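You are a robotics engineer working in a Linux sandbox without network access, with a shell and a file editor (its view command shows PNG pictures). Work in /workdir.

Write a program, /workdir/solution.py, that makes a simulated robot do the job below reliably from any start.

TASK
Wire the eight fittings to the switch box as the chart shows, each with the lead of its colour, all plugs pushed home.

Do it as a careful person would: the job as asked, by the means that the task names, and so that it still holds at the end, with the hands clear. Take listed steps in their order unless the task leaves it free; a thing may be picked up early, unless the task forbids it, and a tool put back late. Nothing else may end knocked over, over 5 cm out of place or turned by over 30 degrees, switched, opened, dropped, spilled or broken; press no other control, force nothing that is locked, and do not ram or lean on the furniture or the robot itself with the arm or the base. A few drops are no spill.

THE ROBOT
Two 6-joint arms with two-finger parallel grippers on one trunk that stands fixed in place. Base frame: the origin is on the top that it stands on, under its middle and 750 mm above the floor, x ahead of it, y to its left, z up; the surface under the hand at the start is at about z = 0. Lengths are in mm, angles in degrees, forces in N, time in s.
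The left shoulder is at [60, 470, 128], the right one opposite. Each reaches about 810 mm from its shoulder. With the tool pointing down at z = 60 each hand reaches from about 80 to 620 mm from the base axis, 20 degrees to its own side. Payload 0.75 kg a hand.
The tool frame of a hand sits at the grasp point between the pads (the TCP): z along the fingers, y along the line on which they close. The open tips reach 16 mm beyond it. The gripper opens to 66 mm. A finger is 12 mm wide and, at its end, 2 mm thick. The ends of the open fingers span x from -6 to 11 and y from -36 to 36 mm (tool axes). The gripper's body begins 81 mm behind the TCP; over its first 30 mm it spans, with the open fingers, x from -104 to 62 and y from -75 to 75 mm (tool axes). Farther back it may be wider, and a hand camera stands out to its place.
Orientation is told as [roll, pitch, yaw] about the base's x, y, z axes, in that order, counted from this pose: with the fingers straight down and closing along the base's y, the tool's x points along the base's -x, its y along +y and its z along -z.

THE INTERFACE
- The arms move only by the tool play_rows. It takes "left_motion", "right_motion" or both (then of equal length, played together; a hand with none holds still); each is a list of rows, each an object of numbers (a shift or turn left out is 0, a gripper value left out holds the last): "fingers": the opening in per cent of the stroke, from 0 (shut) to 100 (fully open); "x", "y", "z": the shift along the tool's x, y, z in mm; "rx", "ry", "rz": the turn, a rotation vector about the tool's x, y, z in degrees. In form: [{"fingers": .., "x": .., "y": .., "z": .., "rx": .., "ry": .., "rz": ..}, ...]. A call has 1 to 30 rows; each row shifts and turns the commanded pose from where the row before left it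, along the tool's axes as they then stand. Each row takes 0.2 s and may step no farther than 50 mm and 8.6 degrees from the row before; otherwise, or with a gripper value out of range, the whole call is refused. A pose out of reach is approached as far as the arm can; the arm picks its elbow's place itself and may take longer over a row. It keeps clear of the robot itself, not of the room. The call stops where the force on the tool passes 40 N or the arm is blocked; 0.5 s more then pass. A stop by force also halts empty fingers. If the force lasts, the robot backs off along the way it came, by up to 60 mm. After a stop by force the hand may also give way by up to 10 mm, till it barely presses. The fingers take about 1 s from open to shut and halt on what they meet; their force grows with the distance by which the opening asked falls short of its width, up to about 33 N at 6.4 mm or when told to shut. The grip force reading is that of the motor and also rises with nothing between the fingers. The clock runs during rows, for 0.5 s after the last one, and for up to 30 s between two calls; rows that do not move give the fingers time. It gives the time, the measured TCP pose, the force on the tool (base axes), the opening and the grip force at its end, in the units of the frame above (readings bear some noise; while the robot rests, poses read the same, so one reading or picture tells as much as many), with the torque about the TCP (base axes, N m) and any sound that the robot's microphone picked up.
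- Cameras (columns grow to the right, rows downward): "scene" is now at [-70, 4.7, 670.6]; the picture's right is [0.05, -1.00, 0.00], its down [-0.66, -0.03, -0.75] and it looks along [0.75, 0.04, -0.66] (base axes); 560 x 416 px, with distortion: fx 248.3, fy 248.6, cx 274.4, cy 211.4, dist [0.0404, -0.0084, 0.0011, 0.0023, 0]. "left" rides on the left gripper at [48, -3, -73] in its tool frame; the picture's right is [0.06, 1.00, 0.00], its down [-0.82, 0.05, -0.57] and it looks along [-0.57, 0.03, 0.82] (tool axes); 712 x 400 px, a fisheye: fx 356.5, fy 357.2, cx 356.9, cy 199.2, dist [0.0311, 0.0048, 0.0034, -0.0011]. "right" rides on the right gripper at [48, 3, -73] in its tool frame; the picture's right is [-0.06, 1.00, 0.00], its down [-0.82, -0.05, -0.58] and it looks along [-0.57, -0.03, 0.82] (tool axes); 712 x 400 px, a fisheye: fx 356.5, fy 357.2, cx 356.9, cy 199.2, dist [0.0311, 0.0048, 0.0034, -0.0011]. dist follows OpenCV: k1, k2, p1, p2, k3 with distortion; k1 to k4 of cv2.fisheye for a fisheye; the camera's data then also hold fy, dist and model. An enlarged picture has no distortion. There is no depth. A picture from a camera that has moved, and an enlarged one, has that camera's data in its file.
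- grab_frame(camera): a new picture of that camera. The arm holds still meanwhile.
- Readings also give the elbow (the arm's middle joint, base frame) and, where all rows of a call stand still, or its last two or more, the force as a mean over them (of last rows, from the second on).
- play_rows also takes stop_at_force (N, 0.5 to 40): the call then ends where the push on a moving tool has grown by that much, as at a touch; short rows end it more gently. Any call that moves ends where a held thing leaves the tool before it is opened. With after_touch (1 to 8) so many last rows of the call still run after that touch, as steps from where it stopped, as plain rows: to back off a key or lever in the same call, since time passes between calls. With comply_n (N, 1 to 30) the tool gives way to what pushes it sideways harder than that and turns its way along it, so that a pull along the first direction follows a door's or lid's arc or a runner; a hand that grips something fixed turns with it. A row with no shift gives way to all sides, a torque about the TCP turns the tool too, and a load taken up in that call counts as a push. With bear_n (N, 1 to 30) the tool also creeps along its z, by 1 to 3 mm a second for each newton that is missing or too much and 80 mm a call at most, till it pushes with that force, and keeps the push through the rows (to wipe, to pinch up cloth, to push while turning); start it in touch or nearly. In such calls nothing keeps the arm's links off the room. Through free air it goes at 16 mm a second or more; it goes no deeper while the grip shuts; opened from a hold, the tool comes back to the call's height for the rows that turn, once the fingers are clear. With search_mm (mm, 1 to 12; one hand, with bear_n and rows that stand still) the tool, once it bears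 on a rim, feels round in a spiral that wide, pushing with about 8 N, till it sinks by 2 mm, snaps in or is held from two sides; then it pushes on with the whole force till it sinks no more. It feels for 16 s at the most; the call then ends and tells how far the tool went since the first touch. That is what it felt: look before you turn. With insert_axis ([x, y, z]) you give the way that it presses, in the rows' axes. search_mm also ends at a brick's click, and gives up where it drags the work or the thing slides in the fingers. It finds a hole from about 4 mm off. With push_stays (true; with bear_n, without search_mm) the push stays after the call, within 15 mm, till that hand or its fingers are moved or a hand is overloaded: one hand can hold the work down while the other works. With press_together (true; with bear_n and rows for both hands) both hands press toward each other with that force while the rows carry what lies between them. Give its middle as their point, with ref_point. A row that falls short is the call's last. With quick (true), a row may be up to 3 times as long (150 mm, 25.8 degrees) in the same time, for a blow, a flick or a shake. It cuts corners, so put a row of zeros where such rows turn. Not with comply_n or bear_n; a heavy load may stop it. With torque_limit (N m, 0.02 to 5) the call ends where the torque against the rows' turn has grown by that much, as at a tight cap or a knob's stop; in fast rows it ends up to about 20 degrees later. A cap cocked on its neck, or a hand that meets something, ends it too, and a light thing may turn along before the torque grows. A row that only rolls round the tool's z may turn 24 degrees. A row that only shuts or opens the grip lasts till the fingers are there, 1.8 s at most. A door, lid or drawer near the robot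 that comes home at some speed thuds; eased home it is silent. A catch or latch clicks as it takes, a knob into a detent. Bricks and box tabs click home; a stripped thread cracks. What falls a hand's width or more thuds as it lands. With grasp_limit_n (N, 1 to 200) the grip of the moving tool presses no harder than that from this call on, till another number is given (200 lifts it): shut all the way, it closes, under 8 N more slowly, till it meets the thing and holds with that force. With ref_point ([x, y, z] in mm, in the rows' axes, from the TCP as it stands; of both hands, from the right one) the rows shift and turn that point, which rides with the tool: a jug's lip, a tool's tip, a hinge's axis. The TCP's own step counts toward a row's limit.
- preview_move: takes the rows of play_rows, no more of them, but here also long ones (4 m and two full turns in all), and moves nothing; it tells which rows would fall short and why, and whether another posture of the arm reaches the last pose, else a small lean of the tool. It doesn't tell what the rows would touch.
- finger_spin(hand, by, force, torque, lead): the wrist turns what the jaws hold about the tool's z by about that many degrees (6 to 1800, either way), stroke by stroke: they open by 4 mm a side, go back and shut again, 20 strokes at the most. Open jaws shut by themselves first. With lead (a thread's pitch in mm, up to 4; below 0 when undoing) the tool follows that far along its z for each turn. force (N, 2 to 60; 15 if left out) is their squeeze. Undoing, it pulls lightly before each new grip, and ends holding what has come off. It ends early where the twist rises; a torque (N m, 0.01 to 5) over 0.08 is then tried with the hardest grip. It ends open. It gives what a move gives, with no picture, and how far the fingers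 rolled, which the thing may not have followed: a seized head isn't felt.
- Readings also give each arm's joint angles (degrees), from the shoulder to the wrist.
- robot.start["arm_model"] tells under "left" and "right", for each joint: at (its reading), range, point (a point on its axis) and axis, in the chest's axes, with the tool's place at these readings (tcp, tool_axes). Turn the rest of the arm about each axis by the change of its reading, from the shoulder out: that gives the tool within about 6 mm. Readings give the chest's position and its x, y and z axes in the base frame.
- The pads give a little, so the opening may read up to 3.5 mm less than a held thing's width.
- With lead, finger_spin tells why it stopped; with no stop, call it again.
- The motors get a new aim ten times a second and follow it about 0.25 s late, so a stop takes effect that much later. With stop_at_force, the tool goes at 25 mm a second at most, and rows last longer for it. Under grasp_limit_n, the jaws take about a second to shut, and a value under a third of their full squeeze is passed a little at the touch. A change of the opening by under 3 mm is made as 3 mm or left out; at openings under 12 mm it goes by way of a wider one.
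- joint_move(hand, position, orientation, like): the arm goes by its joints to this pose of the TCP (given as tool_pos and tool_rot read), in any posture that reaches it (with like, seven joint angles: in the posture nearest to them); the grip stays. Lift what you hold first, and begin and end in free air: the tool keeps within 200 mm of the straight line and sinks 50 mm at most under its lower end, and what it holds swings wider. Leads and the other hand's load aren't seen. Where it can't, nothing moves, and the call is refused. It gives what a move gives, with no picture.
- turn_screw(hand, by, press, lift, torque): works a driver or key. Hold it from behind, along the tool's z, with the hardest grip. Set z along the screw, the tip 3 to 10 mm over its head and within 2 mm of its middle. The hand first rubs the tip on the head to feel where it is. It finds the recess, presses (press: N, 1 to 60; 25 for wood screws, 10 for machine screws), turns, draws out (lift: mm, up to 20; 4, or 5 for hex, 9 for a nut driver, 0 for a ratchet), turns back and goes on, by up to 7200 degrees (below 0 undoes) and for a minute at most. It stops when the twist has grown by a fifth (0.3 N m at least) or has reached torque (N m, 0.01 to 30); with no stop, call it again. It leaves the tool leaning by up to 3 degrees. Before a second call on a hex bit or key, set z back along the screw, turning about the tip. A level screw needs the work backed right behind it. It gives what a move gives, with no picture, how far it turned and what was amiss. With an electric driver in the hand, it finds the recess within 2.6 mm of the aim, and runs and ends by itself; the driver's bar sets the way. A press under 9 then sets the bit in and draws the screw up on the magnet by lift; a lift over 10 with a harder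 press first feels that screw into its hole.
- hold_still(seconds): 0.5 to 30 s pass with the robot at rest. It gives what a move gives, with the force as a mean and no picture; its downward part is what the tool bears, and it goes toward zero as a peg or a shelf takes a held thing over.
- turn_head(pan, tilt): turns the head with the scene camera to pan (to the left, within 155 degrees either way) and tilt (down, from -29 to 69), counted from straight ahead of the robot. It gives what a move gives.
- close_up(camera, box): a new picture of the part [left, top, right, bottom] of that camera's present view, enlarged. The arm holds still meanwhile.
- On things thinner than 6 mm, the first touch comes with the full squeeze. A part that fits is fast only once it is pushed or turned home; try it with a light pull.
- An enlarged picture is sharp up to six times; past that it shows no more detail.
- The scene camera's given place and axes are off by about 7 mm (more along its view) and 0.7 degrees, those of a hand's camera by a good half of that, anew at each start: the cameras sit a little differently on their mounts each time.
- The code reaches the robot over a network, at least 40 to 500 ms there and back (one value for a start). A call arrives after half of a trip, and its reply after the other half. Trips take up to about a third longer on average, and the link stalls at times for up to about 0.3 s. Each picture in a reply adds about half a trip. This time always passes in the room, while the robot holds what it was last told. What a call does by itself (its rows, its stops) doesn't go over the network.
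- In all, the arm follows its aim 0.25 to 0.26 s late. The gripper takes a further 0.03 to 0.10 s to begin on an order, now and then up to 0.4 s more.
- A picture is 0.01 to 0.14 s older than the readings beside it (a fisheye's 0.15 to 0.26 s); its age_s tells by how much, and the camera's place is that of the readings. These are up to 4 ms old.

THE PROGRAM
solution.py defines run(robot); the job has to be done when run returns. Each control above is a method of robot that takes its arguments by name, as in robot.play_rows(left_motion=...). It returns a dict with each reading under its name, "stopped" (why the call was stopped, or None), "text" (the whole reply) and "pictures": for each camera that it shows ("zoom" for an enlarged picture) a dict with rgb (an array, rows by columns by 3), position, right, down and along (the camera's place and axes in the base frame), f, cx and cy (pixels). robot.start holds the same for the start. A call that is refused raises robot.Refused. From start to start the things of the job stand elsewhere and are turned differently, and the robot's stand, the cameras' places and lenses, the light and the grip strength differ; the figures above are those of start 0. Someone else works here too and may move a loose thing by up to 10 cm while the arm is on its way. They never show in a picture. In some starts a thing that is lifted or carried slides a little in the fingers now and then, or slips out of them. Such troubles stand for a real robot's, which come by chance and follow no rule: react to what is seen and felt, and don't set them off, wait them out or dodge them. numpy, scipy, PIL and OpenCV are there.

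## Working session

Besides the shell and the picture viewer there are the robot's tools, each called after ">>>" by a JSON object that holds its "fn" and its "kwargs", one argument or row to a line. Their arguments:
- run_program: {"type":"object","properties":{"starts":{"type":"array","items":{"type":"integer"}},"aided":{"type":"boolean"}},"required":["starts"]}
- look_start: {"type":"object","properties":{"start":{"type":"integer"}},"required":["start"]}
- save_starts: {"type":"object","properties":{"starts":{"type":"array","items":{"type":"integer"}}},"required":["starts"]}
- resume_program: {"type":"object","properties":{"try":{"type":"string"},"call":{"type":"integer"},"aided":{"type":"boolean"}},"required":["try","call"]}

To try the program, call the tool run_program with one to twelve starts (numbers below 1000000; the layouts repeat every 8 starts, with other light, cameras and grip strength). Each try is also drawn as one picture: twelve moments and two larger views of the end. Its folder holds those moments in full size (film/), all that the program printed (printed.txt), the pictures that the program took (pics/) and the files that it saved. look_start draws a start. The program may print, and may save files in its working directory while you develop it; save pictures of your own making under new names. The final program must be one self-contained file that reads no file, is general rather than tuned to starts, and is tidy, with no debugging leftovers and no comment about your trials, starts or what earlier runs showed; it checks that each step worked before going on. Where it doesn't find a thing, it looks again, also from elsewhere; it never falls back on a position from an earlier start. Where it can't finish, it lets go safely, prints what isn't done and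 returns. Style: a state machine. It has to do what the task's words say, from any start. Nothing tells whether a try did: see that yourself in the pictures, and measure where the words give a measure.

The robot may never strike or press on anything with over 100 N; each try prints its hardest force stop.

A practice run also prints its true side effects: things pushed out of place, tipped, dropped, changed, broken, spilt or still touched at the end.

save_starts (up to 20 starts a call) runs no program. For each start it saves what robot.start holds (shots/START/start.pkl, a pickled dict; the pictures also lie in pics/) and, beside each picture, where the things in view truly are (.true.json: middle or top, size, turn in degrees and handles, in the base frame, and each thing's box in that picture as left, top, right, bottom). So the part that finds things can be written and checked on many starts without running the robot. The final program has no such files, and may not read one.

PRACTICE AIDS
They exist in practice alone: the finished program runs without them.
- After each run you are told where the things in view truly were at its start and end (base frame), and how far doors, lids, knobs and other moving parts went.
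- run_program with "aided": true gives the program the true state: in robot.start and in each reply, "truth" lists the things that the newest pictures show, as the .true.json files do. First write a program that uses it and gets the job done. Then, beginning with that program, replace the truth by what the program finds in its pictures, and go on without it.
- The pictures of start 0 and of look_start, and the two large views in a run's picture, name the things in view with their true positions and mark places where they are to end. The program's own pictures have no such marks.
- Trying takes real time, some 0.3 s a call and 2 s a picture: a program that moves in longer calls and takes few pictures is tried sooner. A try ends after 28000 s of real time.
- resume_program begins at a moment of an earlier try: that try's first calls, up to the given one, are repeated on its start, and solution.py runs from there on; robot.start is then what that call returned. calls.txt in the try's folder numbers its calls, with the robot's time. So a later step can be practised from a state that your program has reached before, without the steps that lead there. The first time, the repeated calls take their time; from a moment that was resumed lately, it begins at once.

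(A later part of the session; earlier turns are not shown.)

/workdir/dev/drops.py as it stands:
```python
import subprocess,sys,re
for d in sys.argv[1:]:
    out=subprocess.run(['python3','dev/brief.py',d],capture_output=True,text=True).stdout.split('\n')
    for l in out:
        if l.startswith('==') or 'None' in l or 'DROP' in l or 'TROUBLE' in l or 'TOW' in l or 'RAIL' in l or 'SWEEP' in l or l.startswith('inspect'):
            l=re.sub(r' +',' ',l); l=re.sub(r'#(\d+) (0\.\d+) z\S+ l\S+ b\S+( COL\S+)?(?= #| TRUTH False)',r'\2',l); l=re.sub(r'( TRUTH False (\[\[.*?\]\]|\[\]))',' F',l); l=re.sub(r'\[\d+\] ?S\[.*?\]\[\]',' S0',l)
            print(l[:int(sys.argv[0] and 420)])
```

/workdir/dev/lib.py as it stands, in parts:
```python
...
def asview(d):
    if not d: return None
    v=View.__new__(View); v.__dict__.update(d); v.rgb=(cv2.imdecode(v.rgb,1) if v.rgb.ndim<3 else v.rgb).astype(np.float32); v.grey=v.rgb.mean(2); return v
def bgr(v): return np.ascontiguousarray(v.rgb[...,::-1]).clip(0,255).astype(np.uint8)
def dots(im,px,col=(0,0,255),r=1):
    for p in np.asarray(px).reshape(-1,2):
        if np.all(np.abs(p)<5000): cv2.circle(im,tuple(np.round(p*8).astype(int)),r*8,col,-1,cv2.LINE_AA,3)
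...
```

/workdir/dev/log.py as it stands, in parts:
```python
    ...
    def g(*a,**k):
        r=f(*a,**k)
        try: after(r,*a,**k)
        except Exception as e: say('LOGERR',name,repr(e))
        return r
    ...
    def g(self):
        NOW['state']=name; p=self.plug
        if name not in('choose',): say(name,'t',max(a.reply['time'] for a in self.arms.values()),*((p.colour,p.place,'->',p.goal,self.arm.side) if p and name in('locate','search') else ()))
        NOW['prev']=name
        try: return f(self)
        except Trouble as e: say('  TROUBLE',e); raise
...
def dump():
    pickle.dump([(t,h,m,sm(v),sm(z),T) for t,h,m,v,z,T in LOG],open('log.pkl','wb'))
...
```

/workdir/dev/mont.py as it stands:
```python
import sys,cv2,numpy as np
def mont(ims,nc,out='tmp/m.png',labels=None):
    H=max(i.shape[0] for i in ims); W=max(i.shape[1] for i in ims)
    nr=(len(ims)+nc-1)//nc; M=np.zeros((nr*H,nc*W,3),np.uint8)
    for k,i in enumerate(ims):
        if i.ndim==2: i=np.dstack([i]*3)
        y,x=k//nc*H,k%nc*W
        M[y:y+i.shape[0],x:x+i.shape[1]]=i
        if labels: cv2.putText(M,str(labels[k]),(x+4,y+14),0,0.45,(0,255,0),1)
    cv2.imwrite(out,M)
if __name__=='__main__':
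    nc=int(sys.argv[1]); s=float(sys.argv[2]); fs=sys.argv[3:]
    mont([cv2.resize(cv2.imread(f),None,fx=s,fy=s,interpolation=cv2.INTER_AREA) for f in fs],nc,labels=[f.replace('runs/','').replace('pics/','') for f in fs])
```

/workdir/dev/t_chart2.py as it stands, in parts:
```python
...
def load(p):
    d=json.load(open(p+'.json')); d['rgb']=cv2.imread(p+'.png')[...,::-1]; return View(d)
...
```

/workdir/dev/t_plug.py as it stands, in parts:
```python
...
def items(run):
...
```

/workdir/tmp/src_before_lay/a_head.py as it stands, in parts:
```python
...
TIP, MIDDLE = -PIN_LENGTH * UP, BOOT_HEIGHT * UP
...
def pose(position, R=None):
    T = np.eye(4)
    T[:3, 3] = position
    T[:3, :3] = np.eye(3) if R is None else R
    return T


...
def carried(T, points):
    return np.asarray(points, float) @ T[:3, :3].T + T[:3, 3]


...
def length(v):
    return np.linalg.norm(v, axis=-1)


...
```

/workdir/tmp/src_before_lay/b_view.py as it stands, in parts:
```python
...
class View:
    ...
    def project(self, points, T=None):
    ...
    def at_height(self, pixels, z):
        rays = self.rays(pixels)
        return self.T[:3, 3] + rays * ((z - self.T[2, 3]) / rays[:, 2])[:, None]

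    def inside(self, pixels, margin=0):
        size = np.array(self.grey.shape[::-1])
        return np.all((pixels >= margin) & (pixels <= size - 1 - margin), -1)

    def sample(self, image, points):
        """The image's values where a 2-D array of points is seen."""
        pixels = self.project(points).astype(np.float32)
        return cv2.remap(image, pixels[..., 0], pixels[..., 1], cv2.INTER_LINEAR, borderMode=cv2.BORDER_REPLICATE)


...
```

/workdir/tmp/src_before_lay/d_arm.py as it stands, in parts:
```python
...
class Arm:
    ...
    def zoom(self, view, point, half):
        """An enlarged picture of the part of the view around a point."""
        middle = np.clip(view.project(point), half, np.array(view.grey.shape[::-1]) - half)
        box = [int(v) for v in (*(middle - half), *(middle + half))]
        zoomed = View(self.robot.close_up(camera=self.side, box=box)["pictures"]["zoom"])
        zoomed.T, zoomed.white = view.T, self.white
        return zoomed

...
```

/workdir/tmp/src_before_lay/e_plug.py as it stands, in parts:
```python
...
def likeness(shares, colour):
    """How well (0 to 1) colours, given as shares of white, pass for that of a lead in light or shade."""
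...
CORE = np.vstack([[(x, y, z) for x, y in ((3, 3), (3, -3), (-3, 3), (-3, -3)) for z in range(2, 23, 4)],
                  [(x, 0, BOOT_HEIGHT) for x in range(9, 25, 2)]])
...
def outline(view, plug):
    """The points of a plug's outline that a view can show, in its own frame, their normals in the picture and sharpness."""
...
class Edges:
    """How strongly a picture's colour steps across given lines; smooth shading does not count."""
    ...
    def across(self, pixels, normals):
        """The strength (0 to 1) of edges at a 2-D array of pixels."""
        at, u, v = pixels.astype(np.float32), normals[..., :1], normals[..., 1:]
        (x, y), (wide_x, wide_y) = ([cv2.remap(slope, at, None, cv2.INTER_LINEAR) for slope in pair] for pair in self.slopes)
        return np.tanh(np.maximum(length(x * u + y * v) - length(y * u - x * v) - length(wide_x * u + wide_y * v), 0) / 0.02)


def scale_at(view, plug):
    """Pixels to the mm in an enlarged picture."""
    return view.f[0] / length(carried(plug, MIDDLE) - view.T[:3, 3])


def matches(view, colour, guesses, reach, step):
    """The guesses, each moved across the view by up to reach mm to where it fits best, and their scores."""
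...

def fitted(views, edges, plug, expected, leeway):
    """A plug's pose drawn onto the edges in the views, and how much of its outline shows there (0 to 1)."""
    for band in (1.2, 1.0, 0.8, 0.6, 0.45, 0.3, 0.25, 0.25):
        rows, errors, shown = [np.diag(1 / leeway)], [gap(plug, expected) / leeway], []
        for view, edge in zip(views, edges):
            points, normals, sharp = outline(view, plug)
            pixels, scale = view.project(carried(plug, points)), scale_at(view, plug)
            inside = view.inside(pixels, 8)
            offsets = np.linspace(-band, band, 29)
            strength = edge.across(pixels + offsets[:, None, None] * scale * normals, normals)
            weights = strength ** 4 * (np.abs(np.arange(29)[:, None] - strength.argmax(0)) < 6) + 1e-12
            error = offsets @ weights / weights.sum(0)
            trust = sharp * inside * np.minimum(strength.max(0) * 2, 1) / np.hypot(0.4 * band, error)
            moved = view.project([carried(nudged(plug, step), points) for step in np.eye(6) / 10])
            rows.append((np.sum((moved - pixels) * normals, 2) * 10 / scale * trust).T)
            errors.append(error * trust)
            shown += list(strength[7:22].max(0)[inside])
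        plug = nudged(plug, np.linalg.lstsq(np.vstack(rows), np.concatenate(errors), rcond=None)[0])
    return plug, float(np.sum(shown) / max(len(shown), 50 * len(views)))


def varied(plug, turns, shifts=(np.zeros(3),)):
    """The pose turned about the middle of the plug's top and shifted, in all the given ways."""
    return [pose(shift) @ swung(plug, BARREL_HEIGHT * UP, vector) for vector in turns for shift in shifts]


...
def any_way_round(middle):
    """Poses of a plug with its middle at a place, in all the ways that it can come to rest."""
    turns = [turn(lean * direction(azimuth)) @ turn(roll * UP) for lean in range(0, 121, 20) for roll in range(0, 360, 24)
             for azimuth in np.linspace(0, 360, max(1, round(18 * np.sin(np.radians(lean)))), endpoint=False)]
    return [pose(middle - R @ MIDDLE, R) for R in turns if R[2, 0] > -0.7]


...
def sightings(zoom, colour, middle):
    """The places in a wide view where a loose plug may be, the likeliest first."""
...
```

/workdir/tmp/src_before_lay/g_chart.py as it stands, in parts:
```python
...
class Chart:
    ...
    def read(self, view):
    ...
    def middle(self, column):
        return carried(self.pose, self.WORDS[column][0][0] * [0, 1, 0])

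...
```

```bash
cd /workdir && grep -A14 -m1 '^locate t 173' runs/024_start2/log.txt | cut -c1-170; grep -A12 -m1 '^locate t 871' runs/024_start3/log.txt | cut -c1-170;  grep -A12 -m1 '^locate t 1516' runs/024_start3/log.txt | cut -c1-170; grep -A12 -m1 '^locate t 2425' runs/024_start1/log.txt | cut -c1-170
cat > dev/split.py <<'E'
import pickle,sys,os
for d in sys.argv[1:]:
    log=pickle.load(open(d+'/log.pkl','rb')); os.makedirs(d+'/it',exist_ok=True)
    for i,e in enumerate(log): pickle.dump(e,open('%s/it/%d.pkl'%(d,i),'wb'))
    del log; os.remove(d+'/log.pkl')
E
for k in 1 2 3 5; do python3 dev/split.py runs/024_start$k; done
cat > dev/show3.py <<'E'
# python3 dev/show3.py kind scale ncols run:ids[,ids] ...
exec(open('/workdir/dev/lib.py').read())
kind=sys.argv[1]; sc=float(sys.argv[2]); nc=int(sys.argv[3]); ims=[];labs=[]
for a in sys.argv[4:]:
    r,ids=a.split(':')
    for t in ids.split(','):
        tag,hand,mount,v,z,T=pickle.load(open(glob.glob('/workdir/runs/%s'%r)[0]+'/it/%s.pkl'%t,'rb'))
        w=asview(z if kind in 'zZ' else v)
        if w is None: continue
        im=bgr(w)
        if T is not None and kind in 'zv':
            dots(im,w.project(carried(T,[[6*np.cos(a),6*np.sin(a),24] for a in np.arange(0,6.28,.26)])),r=2 if kind=='z' else 1); dots(im,w.project(carried(T,[[d,0,12] for d in range(8,30,2)])),(0,255,0),2 if kind=='z' else 1); dots(im,w.project(carried(T,[[0,0,-d] for d in range(0,10,2)])),(255,255,0),2 if kind=='z' else 1)
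        ims.append(cv2.resize(im,None,fx=sc,fy=sc,interpolation=cv2.INTER_AREA)); labs.append('%s %s %s'%(r[-1],t,tag))
mont(ims,nc,labels=labs)
E
python3 dev/show3.py z 0.45 4 024_start2:32,67,134,135 024_start3:24,111,186,134 024_start1:285,287,311,298
```

```text
locate t 173.6 YELLOW None -> BLOWER left
    [31] marks 12 corr [ 0.  -0.1  0.   0.  -0.  -0. ]
    [32] marks 5 corr [ 0.1 -0.1  0.  -0.  -0.   0. ]
    [32] plug 0.78 [ 65.6 223.6  29.5] [48.3 -5.2] loose lean 58 boot 82 col 0.44 BROWN
    TRUTH True [ 76. 223.  36.] []
grasp t 178.9
    way left 51.2 [  0. -80. -45.] h 25
    trim t 187.4 [ 84.8 213.9  74.8] [ 38.1 -24.1   1.4] F [0.4, -0.4, 0.2] w 27.9 0.5
    trim t 192.1 [ 85.  214.8  54.8] [ 39.3 -24.8   0.9] F [2.5, -2.6, 3.8] w 28.2 0.6
    grip t 193.7 [ 85.6 214.2  60.5] [ 38.5 -25.2   1. ] F [0.8, -0.2, 1.8] w 0.0 0.0
  TROUBLE the fingers did not close on the yellow plug for BLOWER
recover t 193.7
    grip t 196.4 [ 84.5 215.3  60.4] [ 38.8 -25.    1.3] F [-1.2, 1.0, 0.3] w 27.9 27.9
plan t 198.6
    way left 51.2 [  0. -80. -45.] h 25
locate t 871.4 BLUE None -> CAMERA left
    [110] marks 20 corr [-0.2  0.1 -0.2  0.   0.   0. ]
    [111] marks 8 corr [-0.3 -0.1  0.3 -0.   0.  -0.1]
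    [111] plug 0.91 [  2.  132.   22.2] [-19.5 -12.3] loose lean 24 boot 79 col 0.08 
    TRUTH True [ -2. 129.  33.] []
grasp t 878.2
    way left 10.4 [  0.  10. 165.] h 19
    trim t 890.5 [ -8.4 121.5  68. ] [  13.    30.4 -114.1] F [0.4, -1.1, 0.2] w 28.1 0.8
    trim t 892.4 [ -8.1 122.3  58.4] [  13.9   31.3 -113.8] F [-5.5, 2.4, 17.8] w 29.0 0.8
    grip t 894.2 [ -7.7 120.8  52.1] [  14.2   30.7 -113.7] F [-1.8, 0.1, 7.6] w 0.0 0.0
  TROUBLE the fingers did not close on the blue plug for CAMERA
recover t 894.2
    grip t 897.4 [ -5.5 119.5  53.2] [  14.8   30.3 -113.5] F [2.0, -1.9, 1.5] w 26.9 26.9
locate t 1516.2 RED None -> 8 left
    [187] marks 21 corr [-0.1  0.   0.2 -0.  -0.  -0. ]
    [188] marks 17 corr [ 0.1 -0.1  0.2 -0.  -0.   0.1]
    [188] plug 0.89 [-8.7 67.3 42.8] [ 44.5 -16.7] loose lean 56 boot 77 col 0.43 BROWN
    TRUTH True [ 1. 64. 50.] []
grasp t 1531.1
    way left 14.3 [   0.  -50. -150.] h 15
    trim t 1541.9 [ 8.7 63.6 81.4] [-37.7  -3.8 -47.9] F [0.6, -1.1, 0.8] w 28.1 0.7
    trim t 1552.0 [ 8.8 65.1 74.3] [-41.3  -4.6 -47.5] F [0.8, 1.8, 2.4] w 28.3 0.9
    grip t 1553.8 [ 0.4 57.6 72.4] [-41.6  -4.3 -48.7] F [0.6, -0.3, 0.7] w 0.0 0.0
  TROUBLE the fingers did not close on the red plug for 8
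recover t 1553.8
    grip t 1557.0 [-0.1 57.5 72.8] [-42.   -4.2 -48.6] F [-0.9, 0.2, 4.4] w 27.4 27.4
locate t 2425.7 RED None -> RADIO left
    [286] marks 10 corr [-0.1 -0.1 -0.1  0.   0.  -0. ]
    [287] marks 0 corr [0. 0. 0. 0. 0. 0.]
    [287] plug 0.87 [ 73.4 255.1  28.2] [56.2 -1. ] loose lean 79 boot -88 col 0.10 
    TRUTH True [ 85. 255.  31.] []
grasp t 2439.5
    way left 28.7 [ -0. -60.  30.] h 15
    trim t 2450.2 [ 93.5 258.5  60.8] [-46.9   9.5 -22.8] F [-1.5, 0.7, 0.0] w 28.1 0.3
    trim t 2457.2 [ 93.7 258.3  39.2] [-49.    9.3 -22.7] F [-2.1, 1.3, -0.3] w 28.1 0.4
    grip t 2459.0 [ 93.9 257.8  40. ] [-49.1   9.2 -22.8] F [-0.7, 0.7, 0.1] w 0.0 0.0
  TROUBLE the fingers did not close on the red plug for RADIO
recover t 2459.0
    grip t 2462.2 [ 92.9 251.8  46.5] [-49.7   8.5 -23.3] F [0.8, -0.1, 5.4] w 27.2 27.2
```

View /workdir/tmp/m.png

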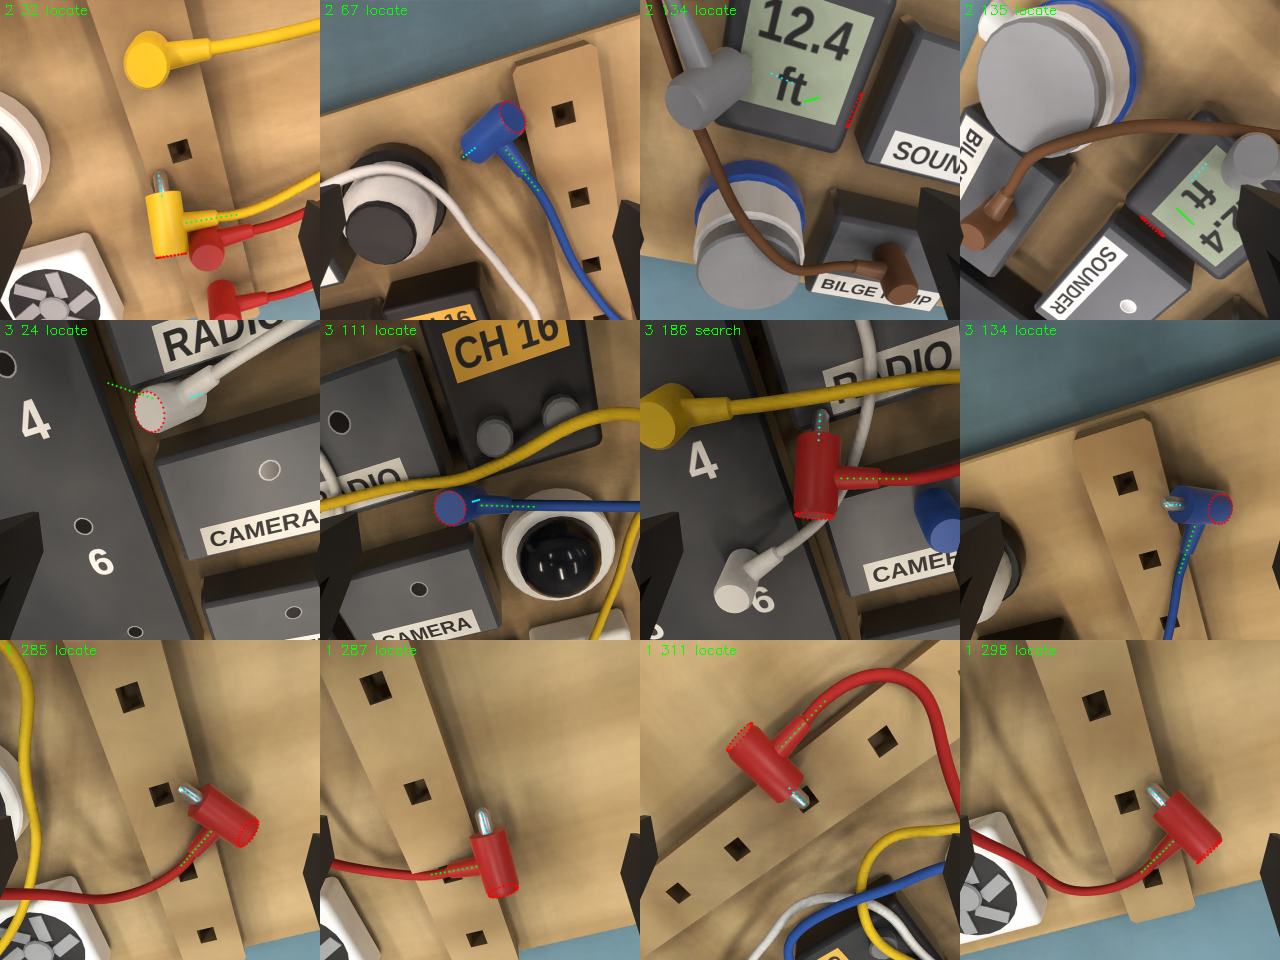

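```bash
cd /workdir && python3 dev/drops.py runs/024_start1 runs/024_start5 runs/024_start3 runs/024_start2| grep -E '^(search|==)' | cut -c1-150;  grep -hE 'plug 0\.(5[5-9]|6).*loose' runs/024_start1/log.txt | awk '{print $1,$3}' | tr '\n' ' '; python3 dev/show3.py z 0.36 5 024_start2:136,143,150,157,153 024_start1:83,88,334,335,338 024_start5:184,185,186,497,498
```

```text
== runs/024_start1
search 583.4 RED None 8 L [77]S[912635][([66,80,35]),([120,79,35]),([120,106,35])] #79 0.78 z21 l20 b-32 TRUTH True [75. 73. 33.] []
search 716.9 RED None RADIO L [93]S[707435][([71,64,35]),([96,124,35]),([88,155,35])] #95 0.70 z21 l37 b66 TRUTH True [74. 64. 31.] []
search 762.5 RED None RADIO L [99]S[706935][([76,58,35]),([89,143,35]),([50,119,35])] 0.67 0.66 F 0.42 0.35 F [106]S[12512535][([72,66,35]),([58,185,3
search 1045.0 RED None RADIO L [133]S[706935][([70,64,35]),([94,107,35]),([51,120,35])] #135 0.71 z21 l36 b66 TRUTH True [73. 64. 31.] []
search 1090.7 RED None RADIO L  S0 [235]S[125-25035][([127,-325,35]),([94,-178,35]),([123,-233,35])] 0.34 0.29 F 0.29 0.29 F [242]S[0-25035][([42,-157
search 2909.9 GREY None BOW LIGHT R [335]S[-110-9935][([-41,-94,35]),([-90,-117,35]),([-90,-87,35])] 0.42 0.49 F 0.44 #341 0.78 z43 l61 b-91 TRUTH Tru
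search 3014.9 GREY None BOW LIGHT R [345]S[-85-10735][([-41,-81,35]),([-40,-160,35]),([-90,-116,35])] 0.44 0.42 F 0.57 0.55 F [352]S[-125-12535][([-41
search 4150.5 GREY None BOW LIGHT R [461]S[-40-32035][([-98,-317,35]),([-75,-279,35]),([-102,-252,35])] #463 0.82 z22 l77 b51 TRUTH True [ -99. -312. 
== runs/024_start5
search 1613.0 ORANGE None 5 R [177]S[13-4435][([8,-115,35]),([-44,-103,35]),([-48,68,35])] #179 0.75 z22 l33 b45 TRUTH True [ 2. -120. 32.] [[-35, -11
search 1717.9 ORANGE None HORN R [190]S[-4-12335][([-0,-106,35]),([-3,-80,35]),([-42,-156,35])] 0.64 0.40 F 0.37 0.63 F [197]S[0-12535][([1,-108,35]),
search 3208.8 ORANGE None HORN L [342]S[-4032035][([20,258,35]),([36,239,35]),([-77,209,35])] #344 0.82 z26 l81 b-93 TRUTH True [ 26. 257. 28.] [[28, 
search 3559.3 ORANGE None HORN L [382]S[-4032035][([19,248,35]),([-113,247,35])] #384 0.84 z32 l90 b-80 TRUTH True [ 19. 242. 32.] [[27, -35, 43], [24
search 3696.0 ORANGE None HORN L [397]S[5123535][([40,247,35]),([32,158,35]),([49,115,35])] #399 0.74 z30 l78 b-143 TRUTH True [ 41. 247. 33.] [[27, -
search 4467.6 RED None RADIO L  S0  S0 [583]S[0-25035][([-74,-144,35]),([-51,-164,35]),([19,-168,35])] 0.66 0.34 F 0.36 0.52 F [590]S[-125-25035][([-2
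search 5639.7 RED None RADIO L [615]S[-4032035][([-68,297,35]),([12,221,35]),([26,244,35])] 0.61 0.70 F 0.32 0.32 F [622]S[037535][([-64,302,35]),([-4
== runs/024_start3
search 274.9 WHITE None 6 L [37]S[-4032035][([-129,330,35]),([33,269,35]),([58,320,35])] 0.33 0.26 F 0.32 0.42 F [44]S[037535][([60,363,35]),([35,414,
search 1207.8 BLUE None 2 L [149]S[-4032035][([-78,277,35]),([91,303,35]),([-36,254,35])] #151 0.89 z19 l90 b-35 TRUTH True [-76. 268. 19.] []
search 1495.1 RED None 8 L [184]S[872535][([8,56,35]),([52,60,35]),([49,87,35])] #186 0.88 z43 l56 b77 COL0.36BROWN TRUTH True [ 1. 64. 49.] []
search 1663.0 RED None 8 L [197]S[-156235][([-8,53,35]),([5,148,35]),([-1,100,35])] #199 0.83 z43 l86 b66 TRUTH True [-11. 59. 44.] []
search 2201.8 ORANGE None 5 R [265]S[-3-6935][([-3,-110,35]),([-51,-106,35]),([49,-72,35])] #267 0.76 z22 l32 b55 TRUTH True [ -0. -115. 32.] [[-41, -
search 2557.3 YELLOW None BLOWER L [317]S[9710035][([58,97,35]),([66,148,35]),([114,139,35])] 0.51 0.46 F 0.32 0.40 F [324]S[12512535][([68,154,35]),(
search 3099.4 YELLOW None BLOWER L [374]S[-1623735][([-53,268,35]),([-23,170,35]),([-17,124,35])] 0.65 #377 0.79 z21 l90 b19 TRUTH True [-53. 265. 21.
search 3164.2 YELLOW None BLOWER L [381]S[-6125735][([-56,269,35]),([-17,185,35]),([-76,162,35])] #383 0.78 z20 l90 b-30 TRUTH True [-53. 265. 20.] []
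== runs/024_start2
search 976.5 GREY None 7 R [136]S[66-14935][([17,-164,35]),([95,-179,35]),([29,-77,35])] 0.41 0.43 F 0.36 0.31 F [143]S[125-12535][([113,-109,35]),([4
search 2080.3 GREY None 7 R [273]S[-40-32035][([-109,-290,35]),([-90,-241,35]),([-92,-382,35])] 0.42 0.35 F 0.60 0.60 F [280]S[0-37535][([98,-305,35])
[91] 0.60 [92] 0.58 [97] 0.62 [98] 0.66 [101] 0.67 [102] 0.66 [108] 0.61 [109] 0.69 [115] 0.69 [116] 0.67 [123] 0.61 [131] 0.65 [132] 0.65 [137] 0.63 [138] 0.66 [141] 0.67 [142] 0.65 [145] 0.57 [148] 0.59 [149] 0.61 [155] 0.68 [156] 0.67 [162] 0.67 [163] 0.65 [169] 0.69 [170] 0.67 [204] 0.63 [207] 0.58 [214] 0.57 [221] 0.59 [222] 0.59 [310] 0.64 [343] 0.62 [344] 0.68 [350] 0.57 [351] 0.55 [361] 0.56 [378] 0.59 [382] 0.57 [383] 0.56 [389] 0.59 [390] 0.55 [403] 0.56 [406] 0.56 [410] 0.63 
```

View /workdir/tmp/m.png

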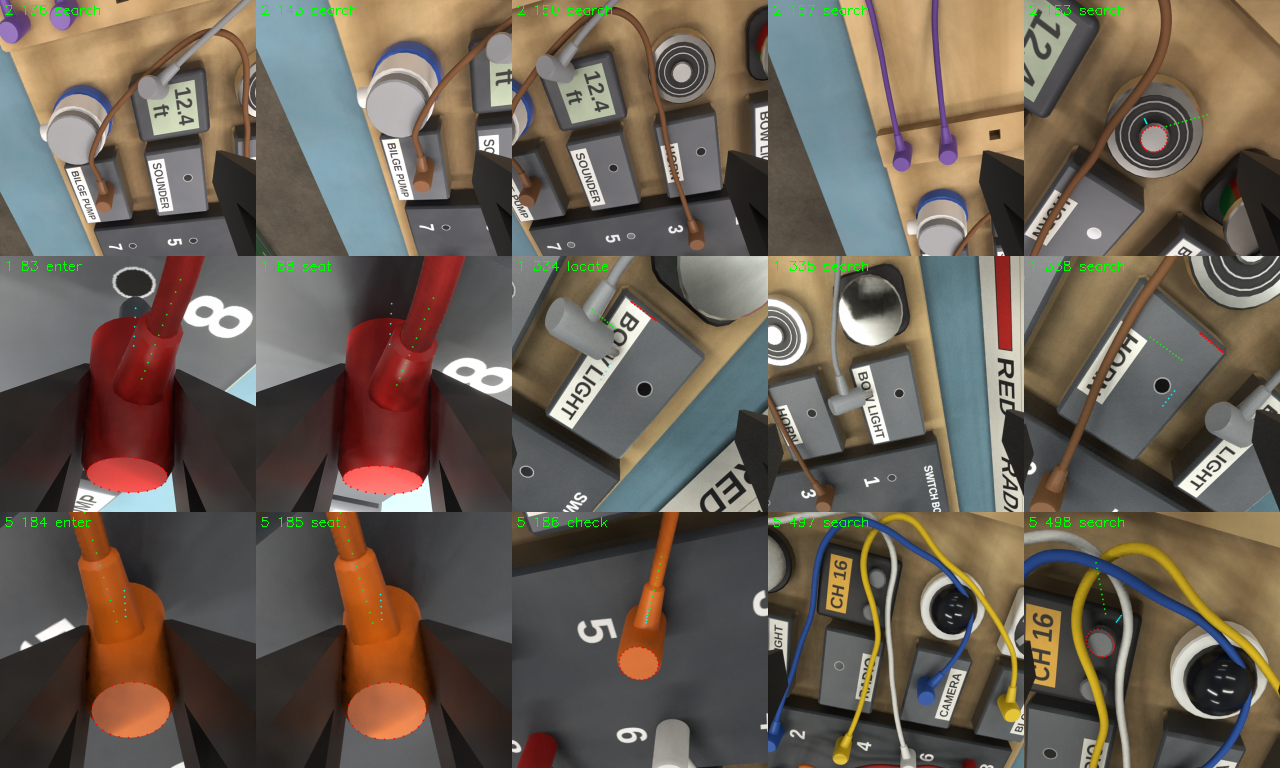

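```bash
cd /workdir && cat > dev/loose_set.py <<'E'
import re,pickle,numpy as np
EP={1:[(24,23,'WHITE',(-15,232,38)),(49,50,'BLUE',(-75,214,37)),(74,79,'RED',(75,68,32)),(90,255,'RED',(73,64,31)),(264,266,'RED',(-22,344,19)),(284,285,'RED',(65,256,31)),(309,313,'RED',(-19,255,34)),(332,449,'GREY',(-85,-107,48)),(458,465,'GREY',(-99,-312,25))],
5:[(49,50,'BLUE',(-57,224,35)),(80,82,'RED',(73,132,33)),(113,128,'GREY',(-27,-204,27)),(174,179,'ORANGE',(2,-120,32)),(187,315,'ORANGE',(1,-118,32)),(339,346,'ORANGE',(26,257,28)),(357,358,'ORANGE',(22,230,37)),(379,386,'ORANGE',(19,242,32)),(397,401,'ORANGE',(41,247,33)),(414,416,'ORANGE',(-37,232,31)),(612,627,'RED',(-68,293,24)),(654,656,'ORANGE',(31,-39,49))],
3:[(23,24,'WHITE',(-3,72,32)),(34,68,'WHITE',(-185,261,9)),(76,77,'WHITE',(-185,261,9)),(110,113,'BLUE',(-2,129,33)),(133,136,'BLUE',(-105,261,26)),(146,153,'BLUE',(-76,268,19)),(177,178,'RED',(87,137,47)),(181,188,'RED',(1,64,49)),(194,201,'RED',(-11,59,44)),(236,237,'GREY',(5,-214,37)),(262,269,'ORANGE',(0,-115,32)),(314,363,'YELLOW',(24,337,19)),(374,386,'YELLOW',(-53,265,21))],
2:[(31,32,'YELLOW',(76,223,36)),(66,71,'BLUE',(-123,208,25)),(101,102,'BROWN',(62,-179,47)),(133,261,'GREY',(58,-176,52)),(270,302,'GREY',(-160,-387,11)),(341,343,'PURPLE',(55,-129,51))]}
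wide,close=[],[]
for r,eps in EP.items():
    L=open('/workdir/runs/024_start%d/log.txt'%r).read()
    W=[(int(m[1]),np.array(m[2].split(),float)) for m in re.finditer(r'\[(\d+)\] sightings \[(.*?)\]',L)]
    C=[]
    for blk in L.split('TRUTH')[:-1]:
        f=re.findall(r'\[(\d+)\] plug (\S+) .*loose',blk)
        if f: C.append((list(range(int(f[0][0])-1,int(f[-1][0])+1)),float(f[-1][1])))
    for a,b,c,p in eps:
        wide+=[(r,i,c,m,np.array(p,float)) for i,m in W if a<=i<=b]
        close+=[(r,ids,c,s,np.array(p,float)) for ids,s in C if a<=ids[-1]<=b]
def item(r,i): return pickle.load(open('/workdir/runs/024_start%d/it/%d.pkl'%(r,i),'rb'))
E
cat > dev/t_wide.py <<'E'
exec(open('/workdir/dev/lib.py').read()); exec(open('/workdir/dev/loose_set.py').read())
if len(sys.argv)>1: exec(open(sys.argv[1]).read())
t0=time.time(); n=0; seen={}
for r,i,c,m,p in wide:
    z=asview(item(r,i)[4])
    if not z.inside(z.project(p),25): continue
    key=(r,c,tuple(p)); seen[key]=seen.get(key,0)+1
    if seen[key]>3: continue
    s=sightings(z,c,m); n+=1
    off=[length(z.project(q[0] if isinstance(q,tuple) else q)-z.project(p))/scale_at(z,pose(p)) for q in s]
    print(r,i,c,'rank',next((k for k,o in enumerate(off) if o<12),None),*(['%.2f%s'%(q[1],'*' if o<12 else '') for q,o in zip(s[:5],off)] if s and isinstance(s[0],tuple) else []))
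print((time.time()-t0)/n)
E
python3 dev/t_wide.py | awk '{printf "%s | ", $0}'
```

```text
1 77 RED rank None | 1 93 RED rank 0 | 1 99 RED rank 1 | 1 106 RED rank 0 | 1 335 GREY rank None | 1 345 GREY rank 2 | 1 352 GREY rank 2 | 1 461 GREY rank 0 | 5 177 ORANGE rank 2 | 5 190 ORANGE rank None | 5 197 ORANGE rank 0 | 5 342 ORANGE rank 0 | 5 382 ORANGE rank 0 | 5 397 ORANGE rank 0 | 5 615 RED rank 0 | 5 622 RED rank 0 | 3 65 WHITE rank 0 | 3 149 BLUE rank 0 | 3 184 RED rank 0 | 3 197 RED rank 0 | 3 265 ORANGE rank 1 | 3 359 YELLOW rank 0 | 3 374 YELLOW rank 0 | 3 381 YELLOW rank 0 | 2 136 GREY rank None | 2 143 GREY rank None | 2 150 GREY rank None | 2 294 GREY rank 1 | 1.8186858636992318 | 
```

```bash
cd /workdir && cat > tmp/v1.py <<'E'
def tinted(views, colour, plug):
    like = np.mean([likeness(view.sample(view.rgb, carried(plug, CORE)[None])[0] / view.white, colour) for view in views], 0)
    return 0.3 + 0.7*np.sqrt(like[:24].mean() * like[24:].mean())

def sightings(zoom, colour, middle):
    poses, scores = matches(zoom, colour, any_way_round(middle), 90, 1.2)
    edges, found = [Edges(zoom, 1.2)], []
    tried=[]
    for k in np.argsort(-scores):
        m=carried(poses[k],MIDDLE)
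        if sum(length(m-o)<15 for o in tried)<4 and len(tried)<40:
            tried.append(m)
            T,s=fitted([zoom],edges,poses[k],poses[k],np.array([5,5,5,30,30,30]))
            found.append((zoom.at_height(zoom.project(carried(T, MIDDLE)), middle[2])[0], s*tinted([zoom],colour,T)))
    places=[]
    for p,s in sorted(found,key=lambda f:-f[1]):
        if all(length(p-o)>25 for o,_ in places): places.append((p,s))
    return places
E
python3 dev/t_wide.py tmp/v1.py
```

```text
1 77 RED rank 0 0.52* 0.17 0.16 0.14 0.12
1 93 RED rank 1 0.79 0.51* 0.37 0.28 0.19
1 99 RED rank 1 0.85 0.54* 0.44 0.38 0.29
1 106 RED rank 6 0.57 0.45 0.35 0.31 0.20
1 335 GREY rank 0 0.81* 0.74 0.51 0.43 0.41
1 345 GREY rank 4 0.55 0.53 0.52 0.46 0.46*
1 352 GREY rank 1 0.75 0.69* 0.40 0.37 0.36
1 461 GREY rank 0 0.67* 0.30 0.26 0.26 0.24
5 177 ORANGE rank 2 0.40 0.39 0.37* 0.20 0.17
5 190 ORANGE rank None 0.37 0.36 0.31 0.21 0.21
5 197 ORANGE rank 2 0.46 0.41 0.30* 0.22 0.17
5 342 ORANGE rank 0 0.36* 0.25 0.14 0.12 0.11
5 382 ORANGE rank 0 0.35* 0.16 0.13 0.10 0.08
5 397 ORANGE rank 0 0.87* 0.25 0.24 0.24 0.16
5 615 RED rank 0 0.41* 0.22 0.15 0.15 0.14
5 622 RED rank 0 0.35* 0.18 0.15 0.11 0.10
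3 65 WHITE rank 1 0.46 0.44* 0.37 0.32 0.29
3 149 BLUE rank 0 0.55* 0.32 0.21 0.20 0.15
3 184 RED rank 0 0.31* 0.21 0.19 0.17 0.17
3 197 RED rank 0 0.64* 0.31 0.25 0.25 0.23
3 265 ORANGE rank 0 0.73* 0.67 0.42 0.24 0.22
3 359 YELLOW rank 0 0.36* 0.30 0.29 0.24 0.24
3 374 YELLOW rank 0 0.66* 0.34 0.28 0.27 0.27
3 381 YELLOW rank 0 0.69* 0.35 0.30 0.24 0.19
2 136 GREY rank None 0.65 0.62 0.52 0.47 0.39
2 143 GREY rank None 0.61 0.56 0.49 0.48 0.46
2 150 GREY rank None 0.72 0.60 0.45 0.42 0.39
2 294 GREY rank None 0.50 0.36 0.36 0.30 0.30
2.399934802736555
```

```bash
cd /workdir && cat > tmp/dbg.py <<'E'
exec(open('/workdir/dev/lib.py').read()); exec(open('/workdir/dev/loose_set.py').read())
ims=[];labs=[]
for r,i,c,m,p in wide:
    if (r,i) in ((5,342),(3,184),(3,359),(5,615),(2,136),(5,190),(1,345),(3,65)):
        z=asview(item(r,i)[4]); px=z.project(p).astype(int); s=scale_at(z,pose(p))
        like=likeness(cv2.GaussianBlur(z.rgb,(0,0),2)/z.white,c)
        a=cv2.getRectSubPix(bgr(z),(300,300),px.astype(float).tolist()); b=cv2.getRectSubPix(cv2.cvtColor((like*255).astype(np.uint8),cv2.COLOR_GRAY2BGR),(300,300),px.astype(float).tolist())
        ims+=[a,b]; labs+=['%d %d %.1f'%(r,i,s),str(z.white.round())]
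mont(ims,4,labels=labs)
E
python3 tmp/dbg.py
```

```text
(no output)
```

View /workdir/tmp/m.png

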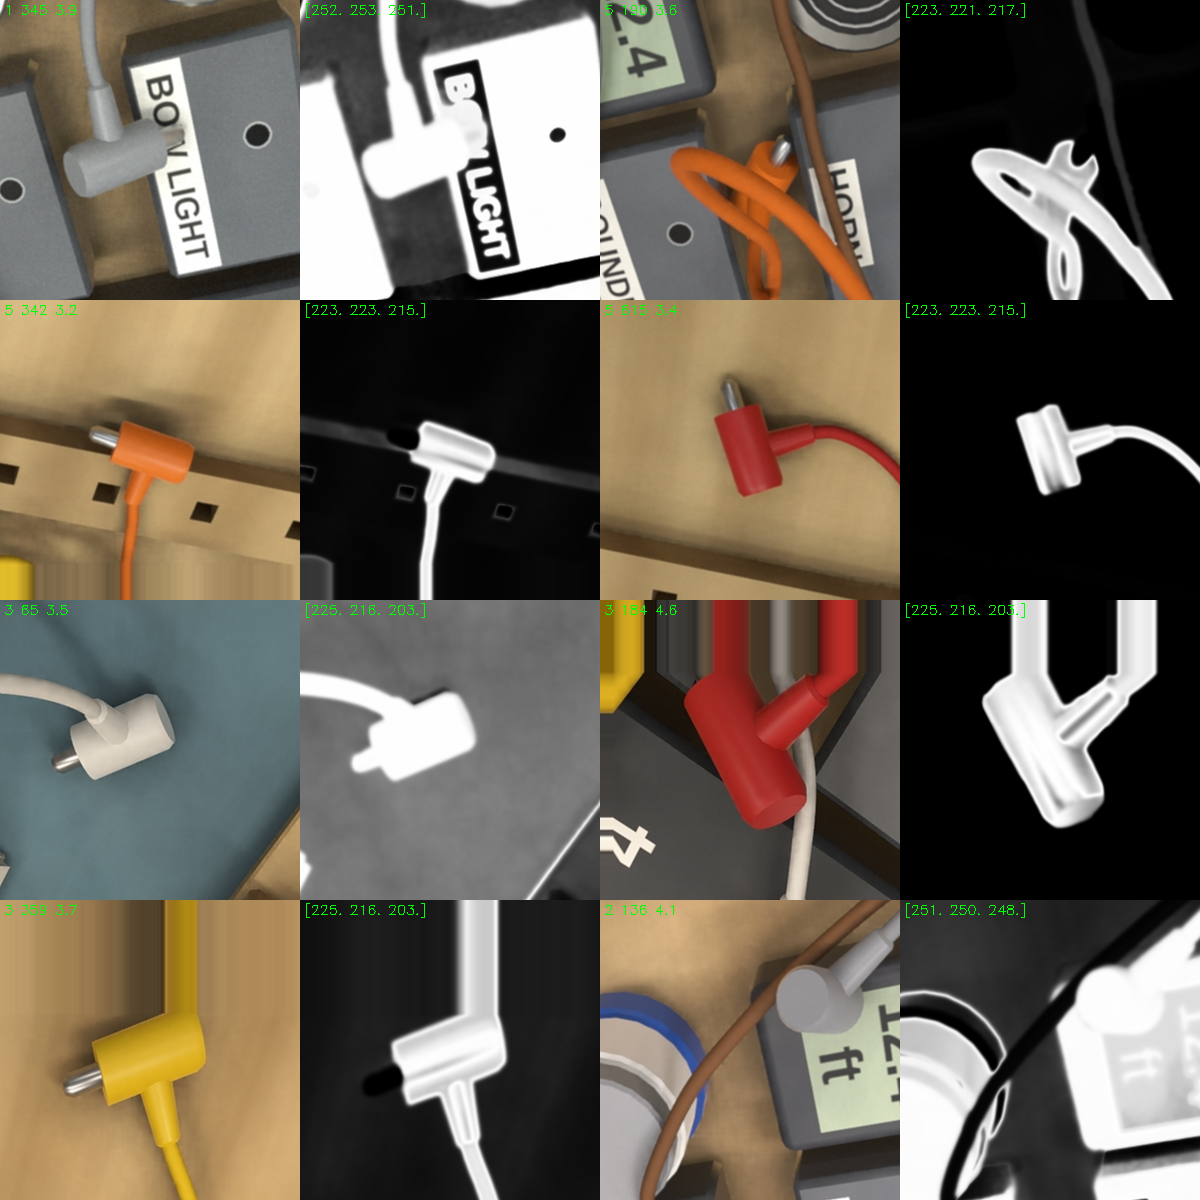

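```bash
cd /workdir && cat > tmp/v2.py <<'E'
import inspect
src=open('/workdir/src/e_plug.py').read()
f=src[src.index('def fitted('):src.index('def varied(')]
exec(f.replace('def fitted(views, edges, plug, expected, leeway):','def fitted(views, edges, plug, expected, leeway, bands=(1.2, 1.0, 0.8, 0.6, 0.45, 0.3, 0.25, 0.25)):').replace('for band in (1.2, 1.0, 0.8, 0.6, 0.45, 0.3, 0.25, 0.25):','for band in bands:'))
def rating(view, edge, colour, plug):
    like = likeness(view.sample(view.rgb, carried(plug, CORE)[None])[0] / view.white, colour)
    points, normals, _ = outline(view, plug)
    pixels=view.project(carried(plug, points))
    st=edge.across(pixels+np.linspace(-.4,.4,5)[:,None,None]*scale_at(view,plug)*normals,normals).max(0)
    boot=points[:,0]>7.5; top=points[:,2]>23; rest=~boot&~top
    parts=[st[g].mean() if g.sum()>2 else .3 for g in (boot,top,rest)]
    return (np.prod(parts)*like[:24].mean() * like[24:].mean())**(1/3)
NT=int(os.environ.get('NT',60))
def sightings(zoom, colour, middle):
    poses, scores = matches(zoom, colour, any_way_round(middle), 90, 1.2)
    coarse, edges, found = [Edges(zoom, 3.0)],[Edges(zoom, 1.2)], []
    tried=[]
    for k in np.argsort(-scores):
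        m=carried(poses[k],MIDDLE)
        if sum(length(m-o)<15 for o in tried)<8 and len(tried)<NT:
            tried.append(m); lee=np.array([8,8,8,30,30,30])
            T,s=fitted([zoom],coarse,poses[k],poses[k],lee,(4,3.5,3,2.5,2,1.5))
            T,s=fitted([zoom],edges,T,poses[k],lee,(1.5,1.2,1,.7,.5))
            found.append((zoom.at_height(zoom.project(carried(T, MIDDLE)), middle[2])[0], rating(zoom,edges[0],colour,T)))
    places=[]
    for p,s in sorted(found,key=lambda f:-f[1]):
        if all(length(p-o)>25 for o,_ in places): places.append((p,s))
    return places
E
python3 dev/t_wide.py tmp/v2.py
```

```text
1 77 RED rank 0 0.87* 0.00 0.00 0.00 0.00
1 93 RED rank 1 0.90 0.58* 0.37 0.23 0.21
1 99 RED rank 1 0.89 0.61* 0.35 0.32 0.25
1 106 RED rank 1 0.70 0.37* 0.36 0.29 0.19
1 335 GREY rank 0 0.79* 0.60 0.52 0.43 0.42
1 345 GREY rank 0 0.83* 0.55 0.51 0.49 0.43
1 352 GREY rank 0 0.79* 0.55 0.47 0.45 0.43
1 461 GREY rank 0 0.87* 0.34 0.30 0.27 0.22
5 177 ORANGE rank 0 0.68* 0.49 0.30 0.17 0.15
5 190 ORANGE rank None 0.45 0.42 0.34 0.24 0.08
5 197 ORANGE rank None 0.40 0.40 0.38 0.33 0.11
5 342 ORANGE rank 0 0.49* 0.14 0.05 0.04 0.04
5 382 ORANGE rank 0 0.50* 0.05 0.03 0.01 0.00
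5 397 ORANGE rank 0 0.89* 0.25 0.21 0.17 0.08
5 615 RED rank 0 0.50* 0.18 0.10 0.03 0.00
5 622 RED rank 0 0.40* 0.07 0.02 0.00 0.00
3 65 WHITE rank 1 0.49 0.43* 0.27 0.27 0.19
3 149 BLUE rank 0 0.66* 0.24 0.00 0.00 0.00
3 184 RED rank 0 0.35* 0.00 0.00 0.00 0.00
3 197 RED rank 0 0.78* 0.38 0.22 0.22 0.00
3 265 ORANGE rank 0 0.72* 0.71 0.31 0.25 0.13
3 359 YELLOW rank 0 0.33* 0.27 0.20 0.18 0.10
3 374 YELLOW rank 0 0.60* 0.39 0.36 0.34 0.28
3 381 YELLOW rank 0 0.73* 0.39 0.32 0.32 0.24
2 136 GREY rank None 0.59 0.56 0.44 0.42 0.39
2 143 GREY rank 1 0.55 0.52* 0.49 0.48 0.47
2 150 GREY rank None 0.58 0.56 0.54 0.49 0.46
2 294 GREY rank 0 0.63* 0.38 0.33 0.33 0.28
2.873861236231668
```

```bash
cd /workdir && cat > tmp/dbg.py <<'E'
exec(open('/workdir/dev/lib.py').read()); exec(open('/workdir/dev/loose_set.py').read()); exec(open('/workdir/tmp/v2.py').read())
ims=[];labs=[]
for r,i,c,m,p in wide:
    if (r,i) in ((5,342),(5,615),(2,136),(3,65)):
        z=asview(item(r,i)[4]); 
        poses, scores = matches(z, c, any_way_round(m), 90, 1.2)
        near=[k for k in np.argsort(-scores) if length(z.project(carried(poses[k],MIDDLE))-z.project(p))<45][:2]
        coarse, edges = [Edges(z, 3.0)],[Edges(z, 1.2)]; lee=np.array([8,8,8,30,30,30])
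        for k in near:
            T,s=fitted([z],coarse,poses[k],poses[k],lee,(4,3.5,3,2.5,2,1.5)); T,s=fitted([z],edges,T,poses[k],lee,(1.5,1.2,1,.7,.5))
            for P in (poses[k],T):
                im=bgr(z); dots(im,z.project(carried(P,outline(z,P)[0])),(0,255,0),1)
                ims.append(cv2.resize(cv2.getRectSubPix(im,(170,170),z.project(p).tolist()),(255,255))); labs.append('%.2f'%scores[k] if P is not T else '%.2f %.2f z%.0f'%(s,rating(z,edges[0],c,T),carried(T,MIDDLE)[2]))
mont(ims,4,labels=labs)
E
python3 tmp/dbg.py
```

```text
(no output)
```

View /workdir/tmp/m.png

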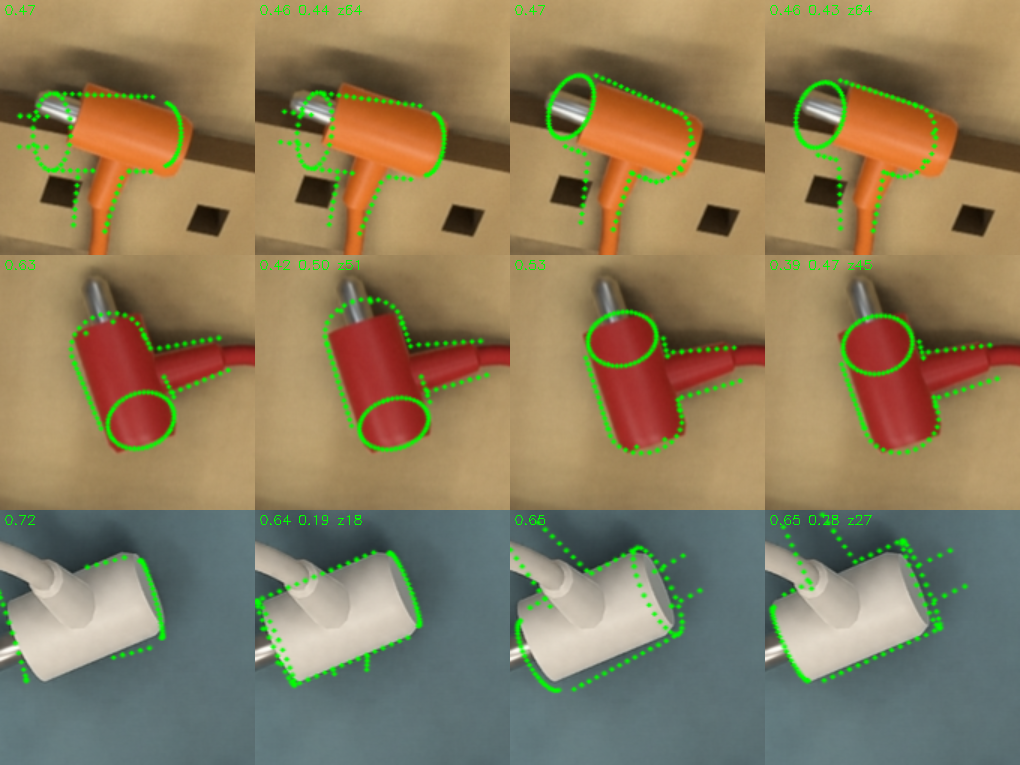

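```bash
cd /workdir && python3 - <<'E'
s=open('tmp/v2.py').read()
s=s.replace("    poses, scores = matches(zoom, colour, any_way_round(middle), 90, 1.2)\n","""    spots=zoom.at_height(np.array(list(itertools.product((1/6,.5,5/6),repeat=2)))*zoom.grey.shape[::-1], middle[2])
    poses, scores = map(np.concatenate, zip(*(matches(zoom, colour, any_way_round(spot), 34, 1.0) for spot in spots)))
""").replace("T,s=fitted([zoom],coarse,poses[k],poses[k],lee,(4,3.5,3,2.5,2,1.5))","T,s=fitted([zoom],coarse,poses[k],poses[k],lee,(3,2.5,2,1.5))").replace("np.array([8,8,8,30,30,30])","np.array([12,12,12,30,30,30])")
open('tmp/v3.py','w').write(s)
E
python3 dev/t_wide.py tmp/v3.py
```

```text
1 77 RED rank 0 0.87* 0.01 0.00 0.00 0.00
1 93 RED rank 1 0.90 0.67* 0.33 0.21 0.11
1 99 RED rank 1 0.88 0.65* 0.41 0.38 0.01
1 106 RED rank 1 0.88 0.50* 0.35 0.26 0.17
1 335 GREY rank 0 0.80* 0.43 0.38 0.38 0.38
1 345 GREY rank None 0.52 0.50 0.46 0.40 0.39
1 352 GREY rank 0 0.52* 0.42 0.41 0.40 0.34
1 461 GREY rank 0 0.87* 0.43 0.24 0.21 0.20
5 177 ORANGE rank 1 0.89 0.47* 0.35 0.30 0.21
5 190 ORANGE rank None 0.47 0.39 0.38 0.30 0.29
5 197 ORANGE rank None 0.49 0.48 0.47 0.43 0.28
5 342 ORANGE rank 0 0.75* 0.13 0.07 0.05 0.03
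5 382 ORANGE rank 0 0.65* 0.07 0.05 0.03 0.02
5 397 ORANGE rank 0 0.89* 0.31 0.05 0.05 0.01
5 615 RED rank 0 0.54* 0.02 0.01 0.01 0.00
5 622 RED rank 0 0.83* 0.08 0.00 0.00 0.00
3 65 WHITE rank 0 0.56* 0.39 0.34 0.23 0.14
3 149 BLUE rank 0 0.70* 0.28 0.16 0.07 0.00
3 184 RED rank 0 0.32* 0.00 0.00 0.00 0.00
3 197 RED rank 0 0.76* 0.71 0.19 0.00 0.00
3 265 ORANGE rank 1 0.88 0.58* 0.23 0.06 0.03
3 359 YELLOW rank 0 0.73* 0.36 0.32 0.21 0.20
3 374 YELLOW rank 1 0.48 0.44* 0.43 0.30 0.10
3 381 YELLOW rank 0 0.75* 0.43 0.38 0.33 0.09
2 136 GREY rank None 0.58 0.55 0.52 0.41 0.39
2 143 GREY rank None 0.45 0.44 0.42 0.41 0.35
2 150 GREY rank None 0.66 0.60 0.54 0.54 0.49
2 294 GREY rank 0 0.54* 0.42 0.33 0.22 0.13
14.444909930229187
```

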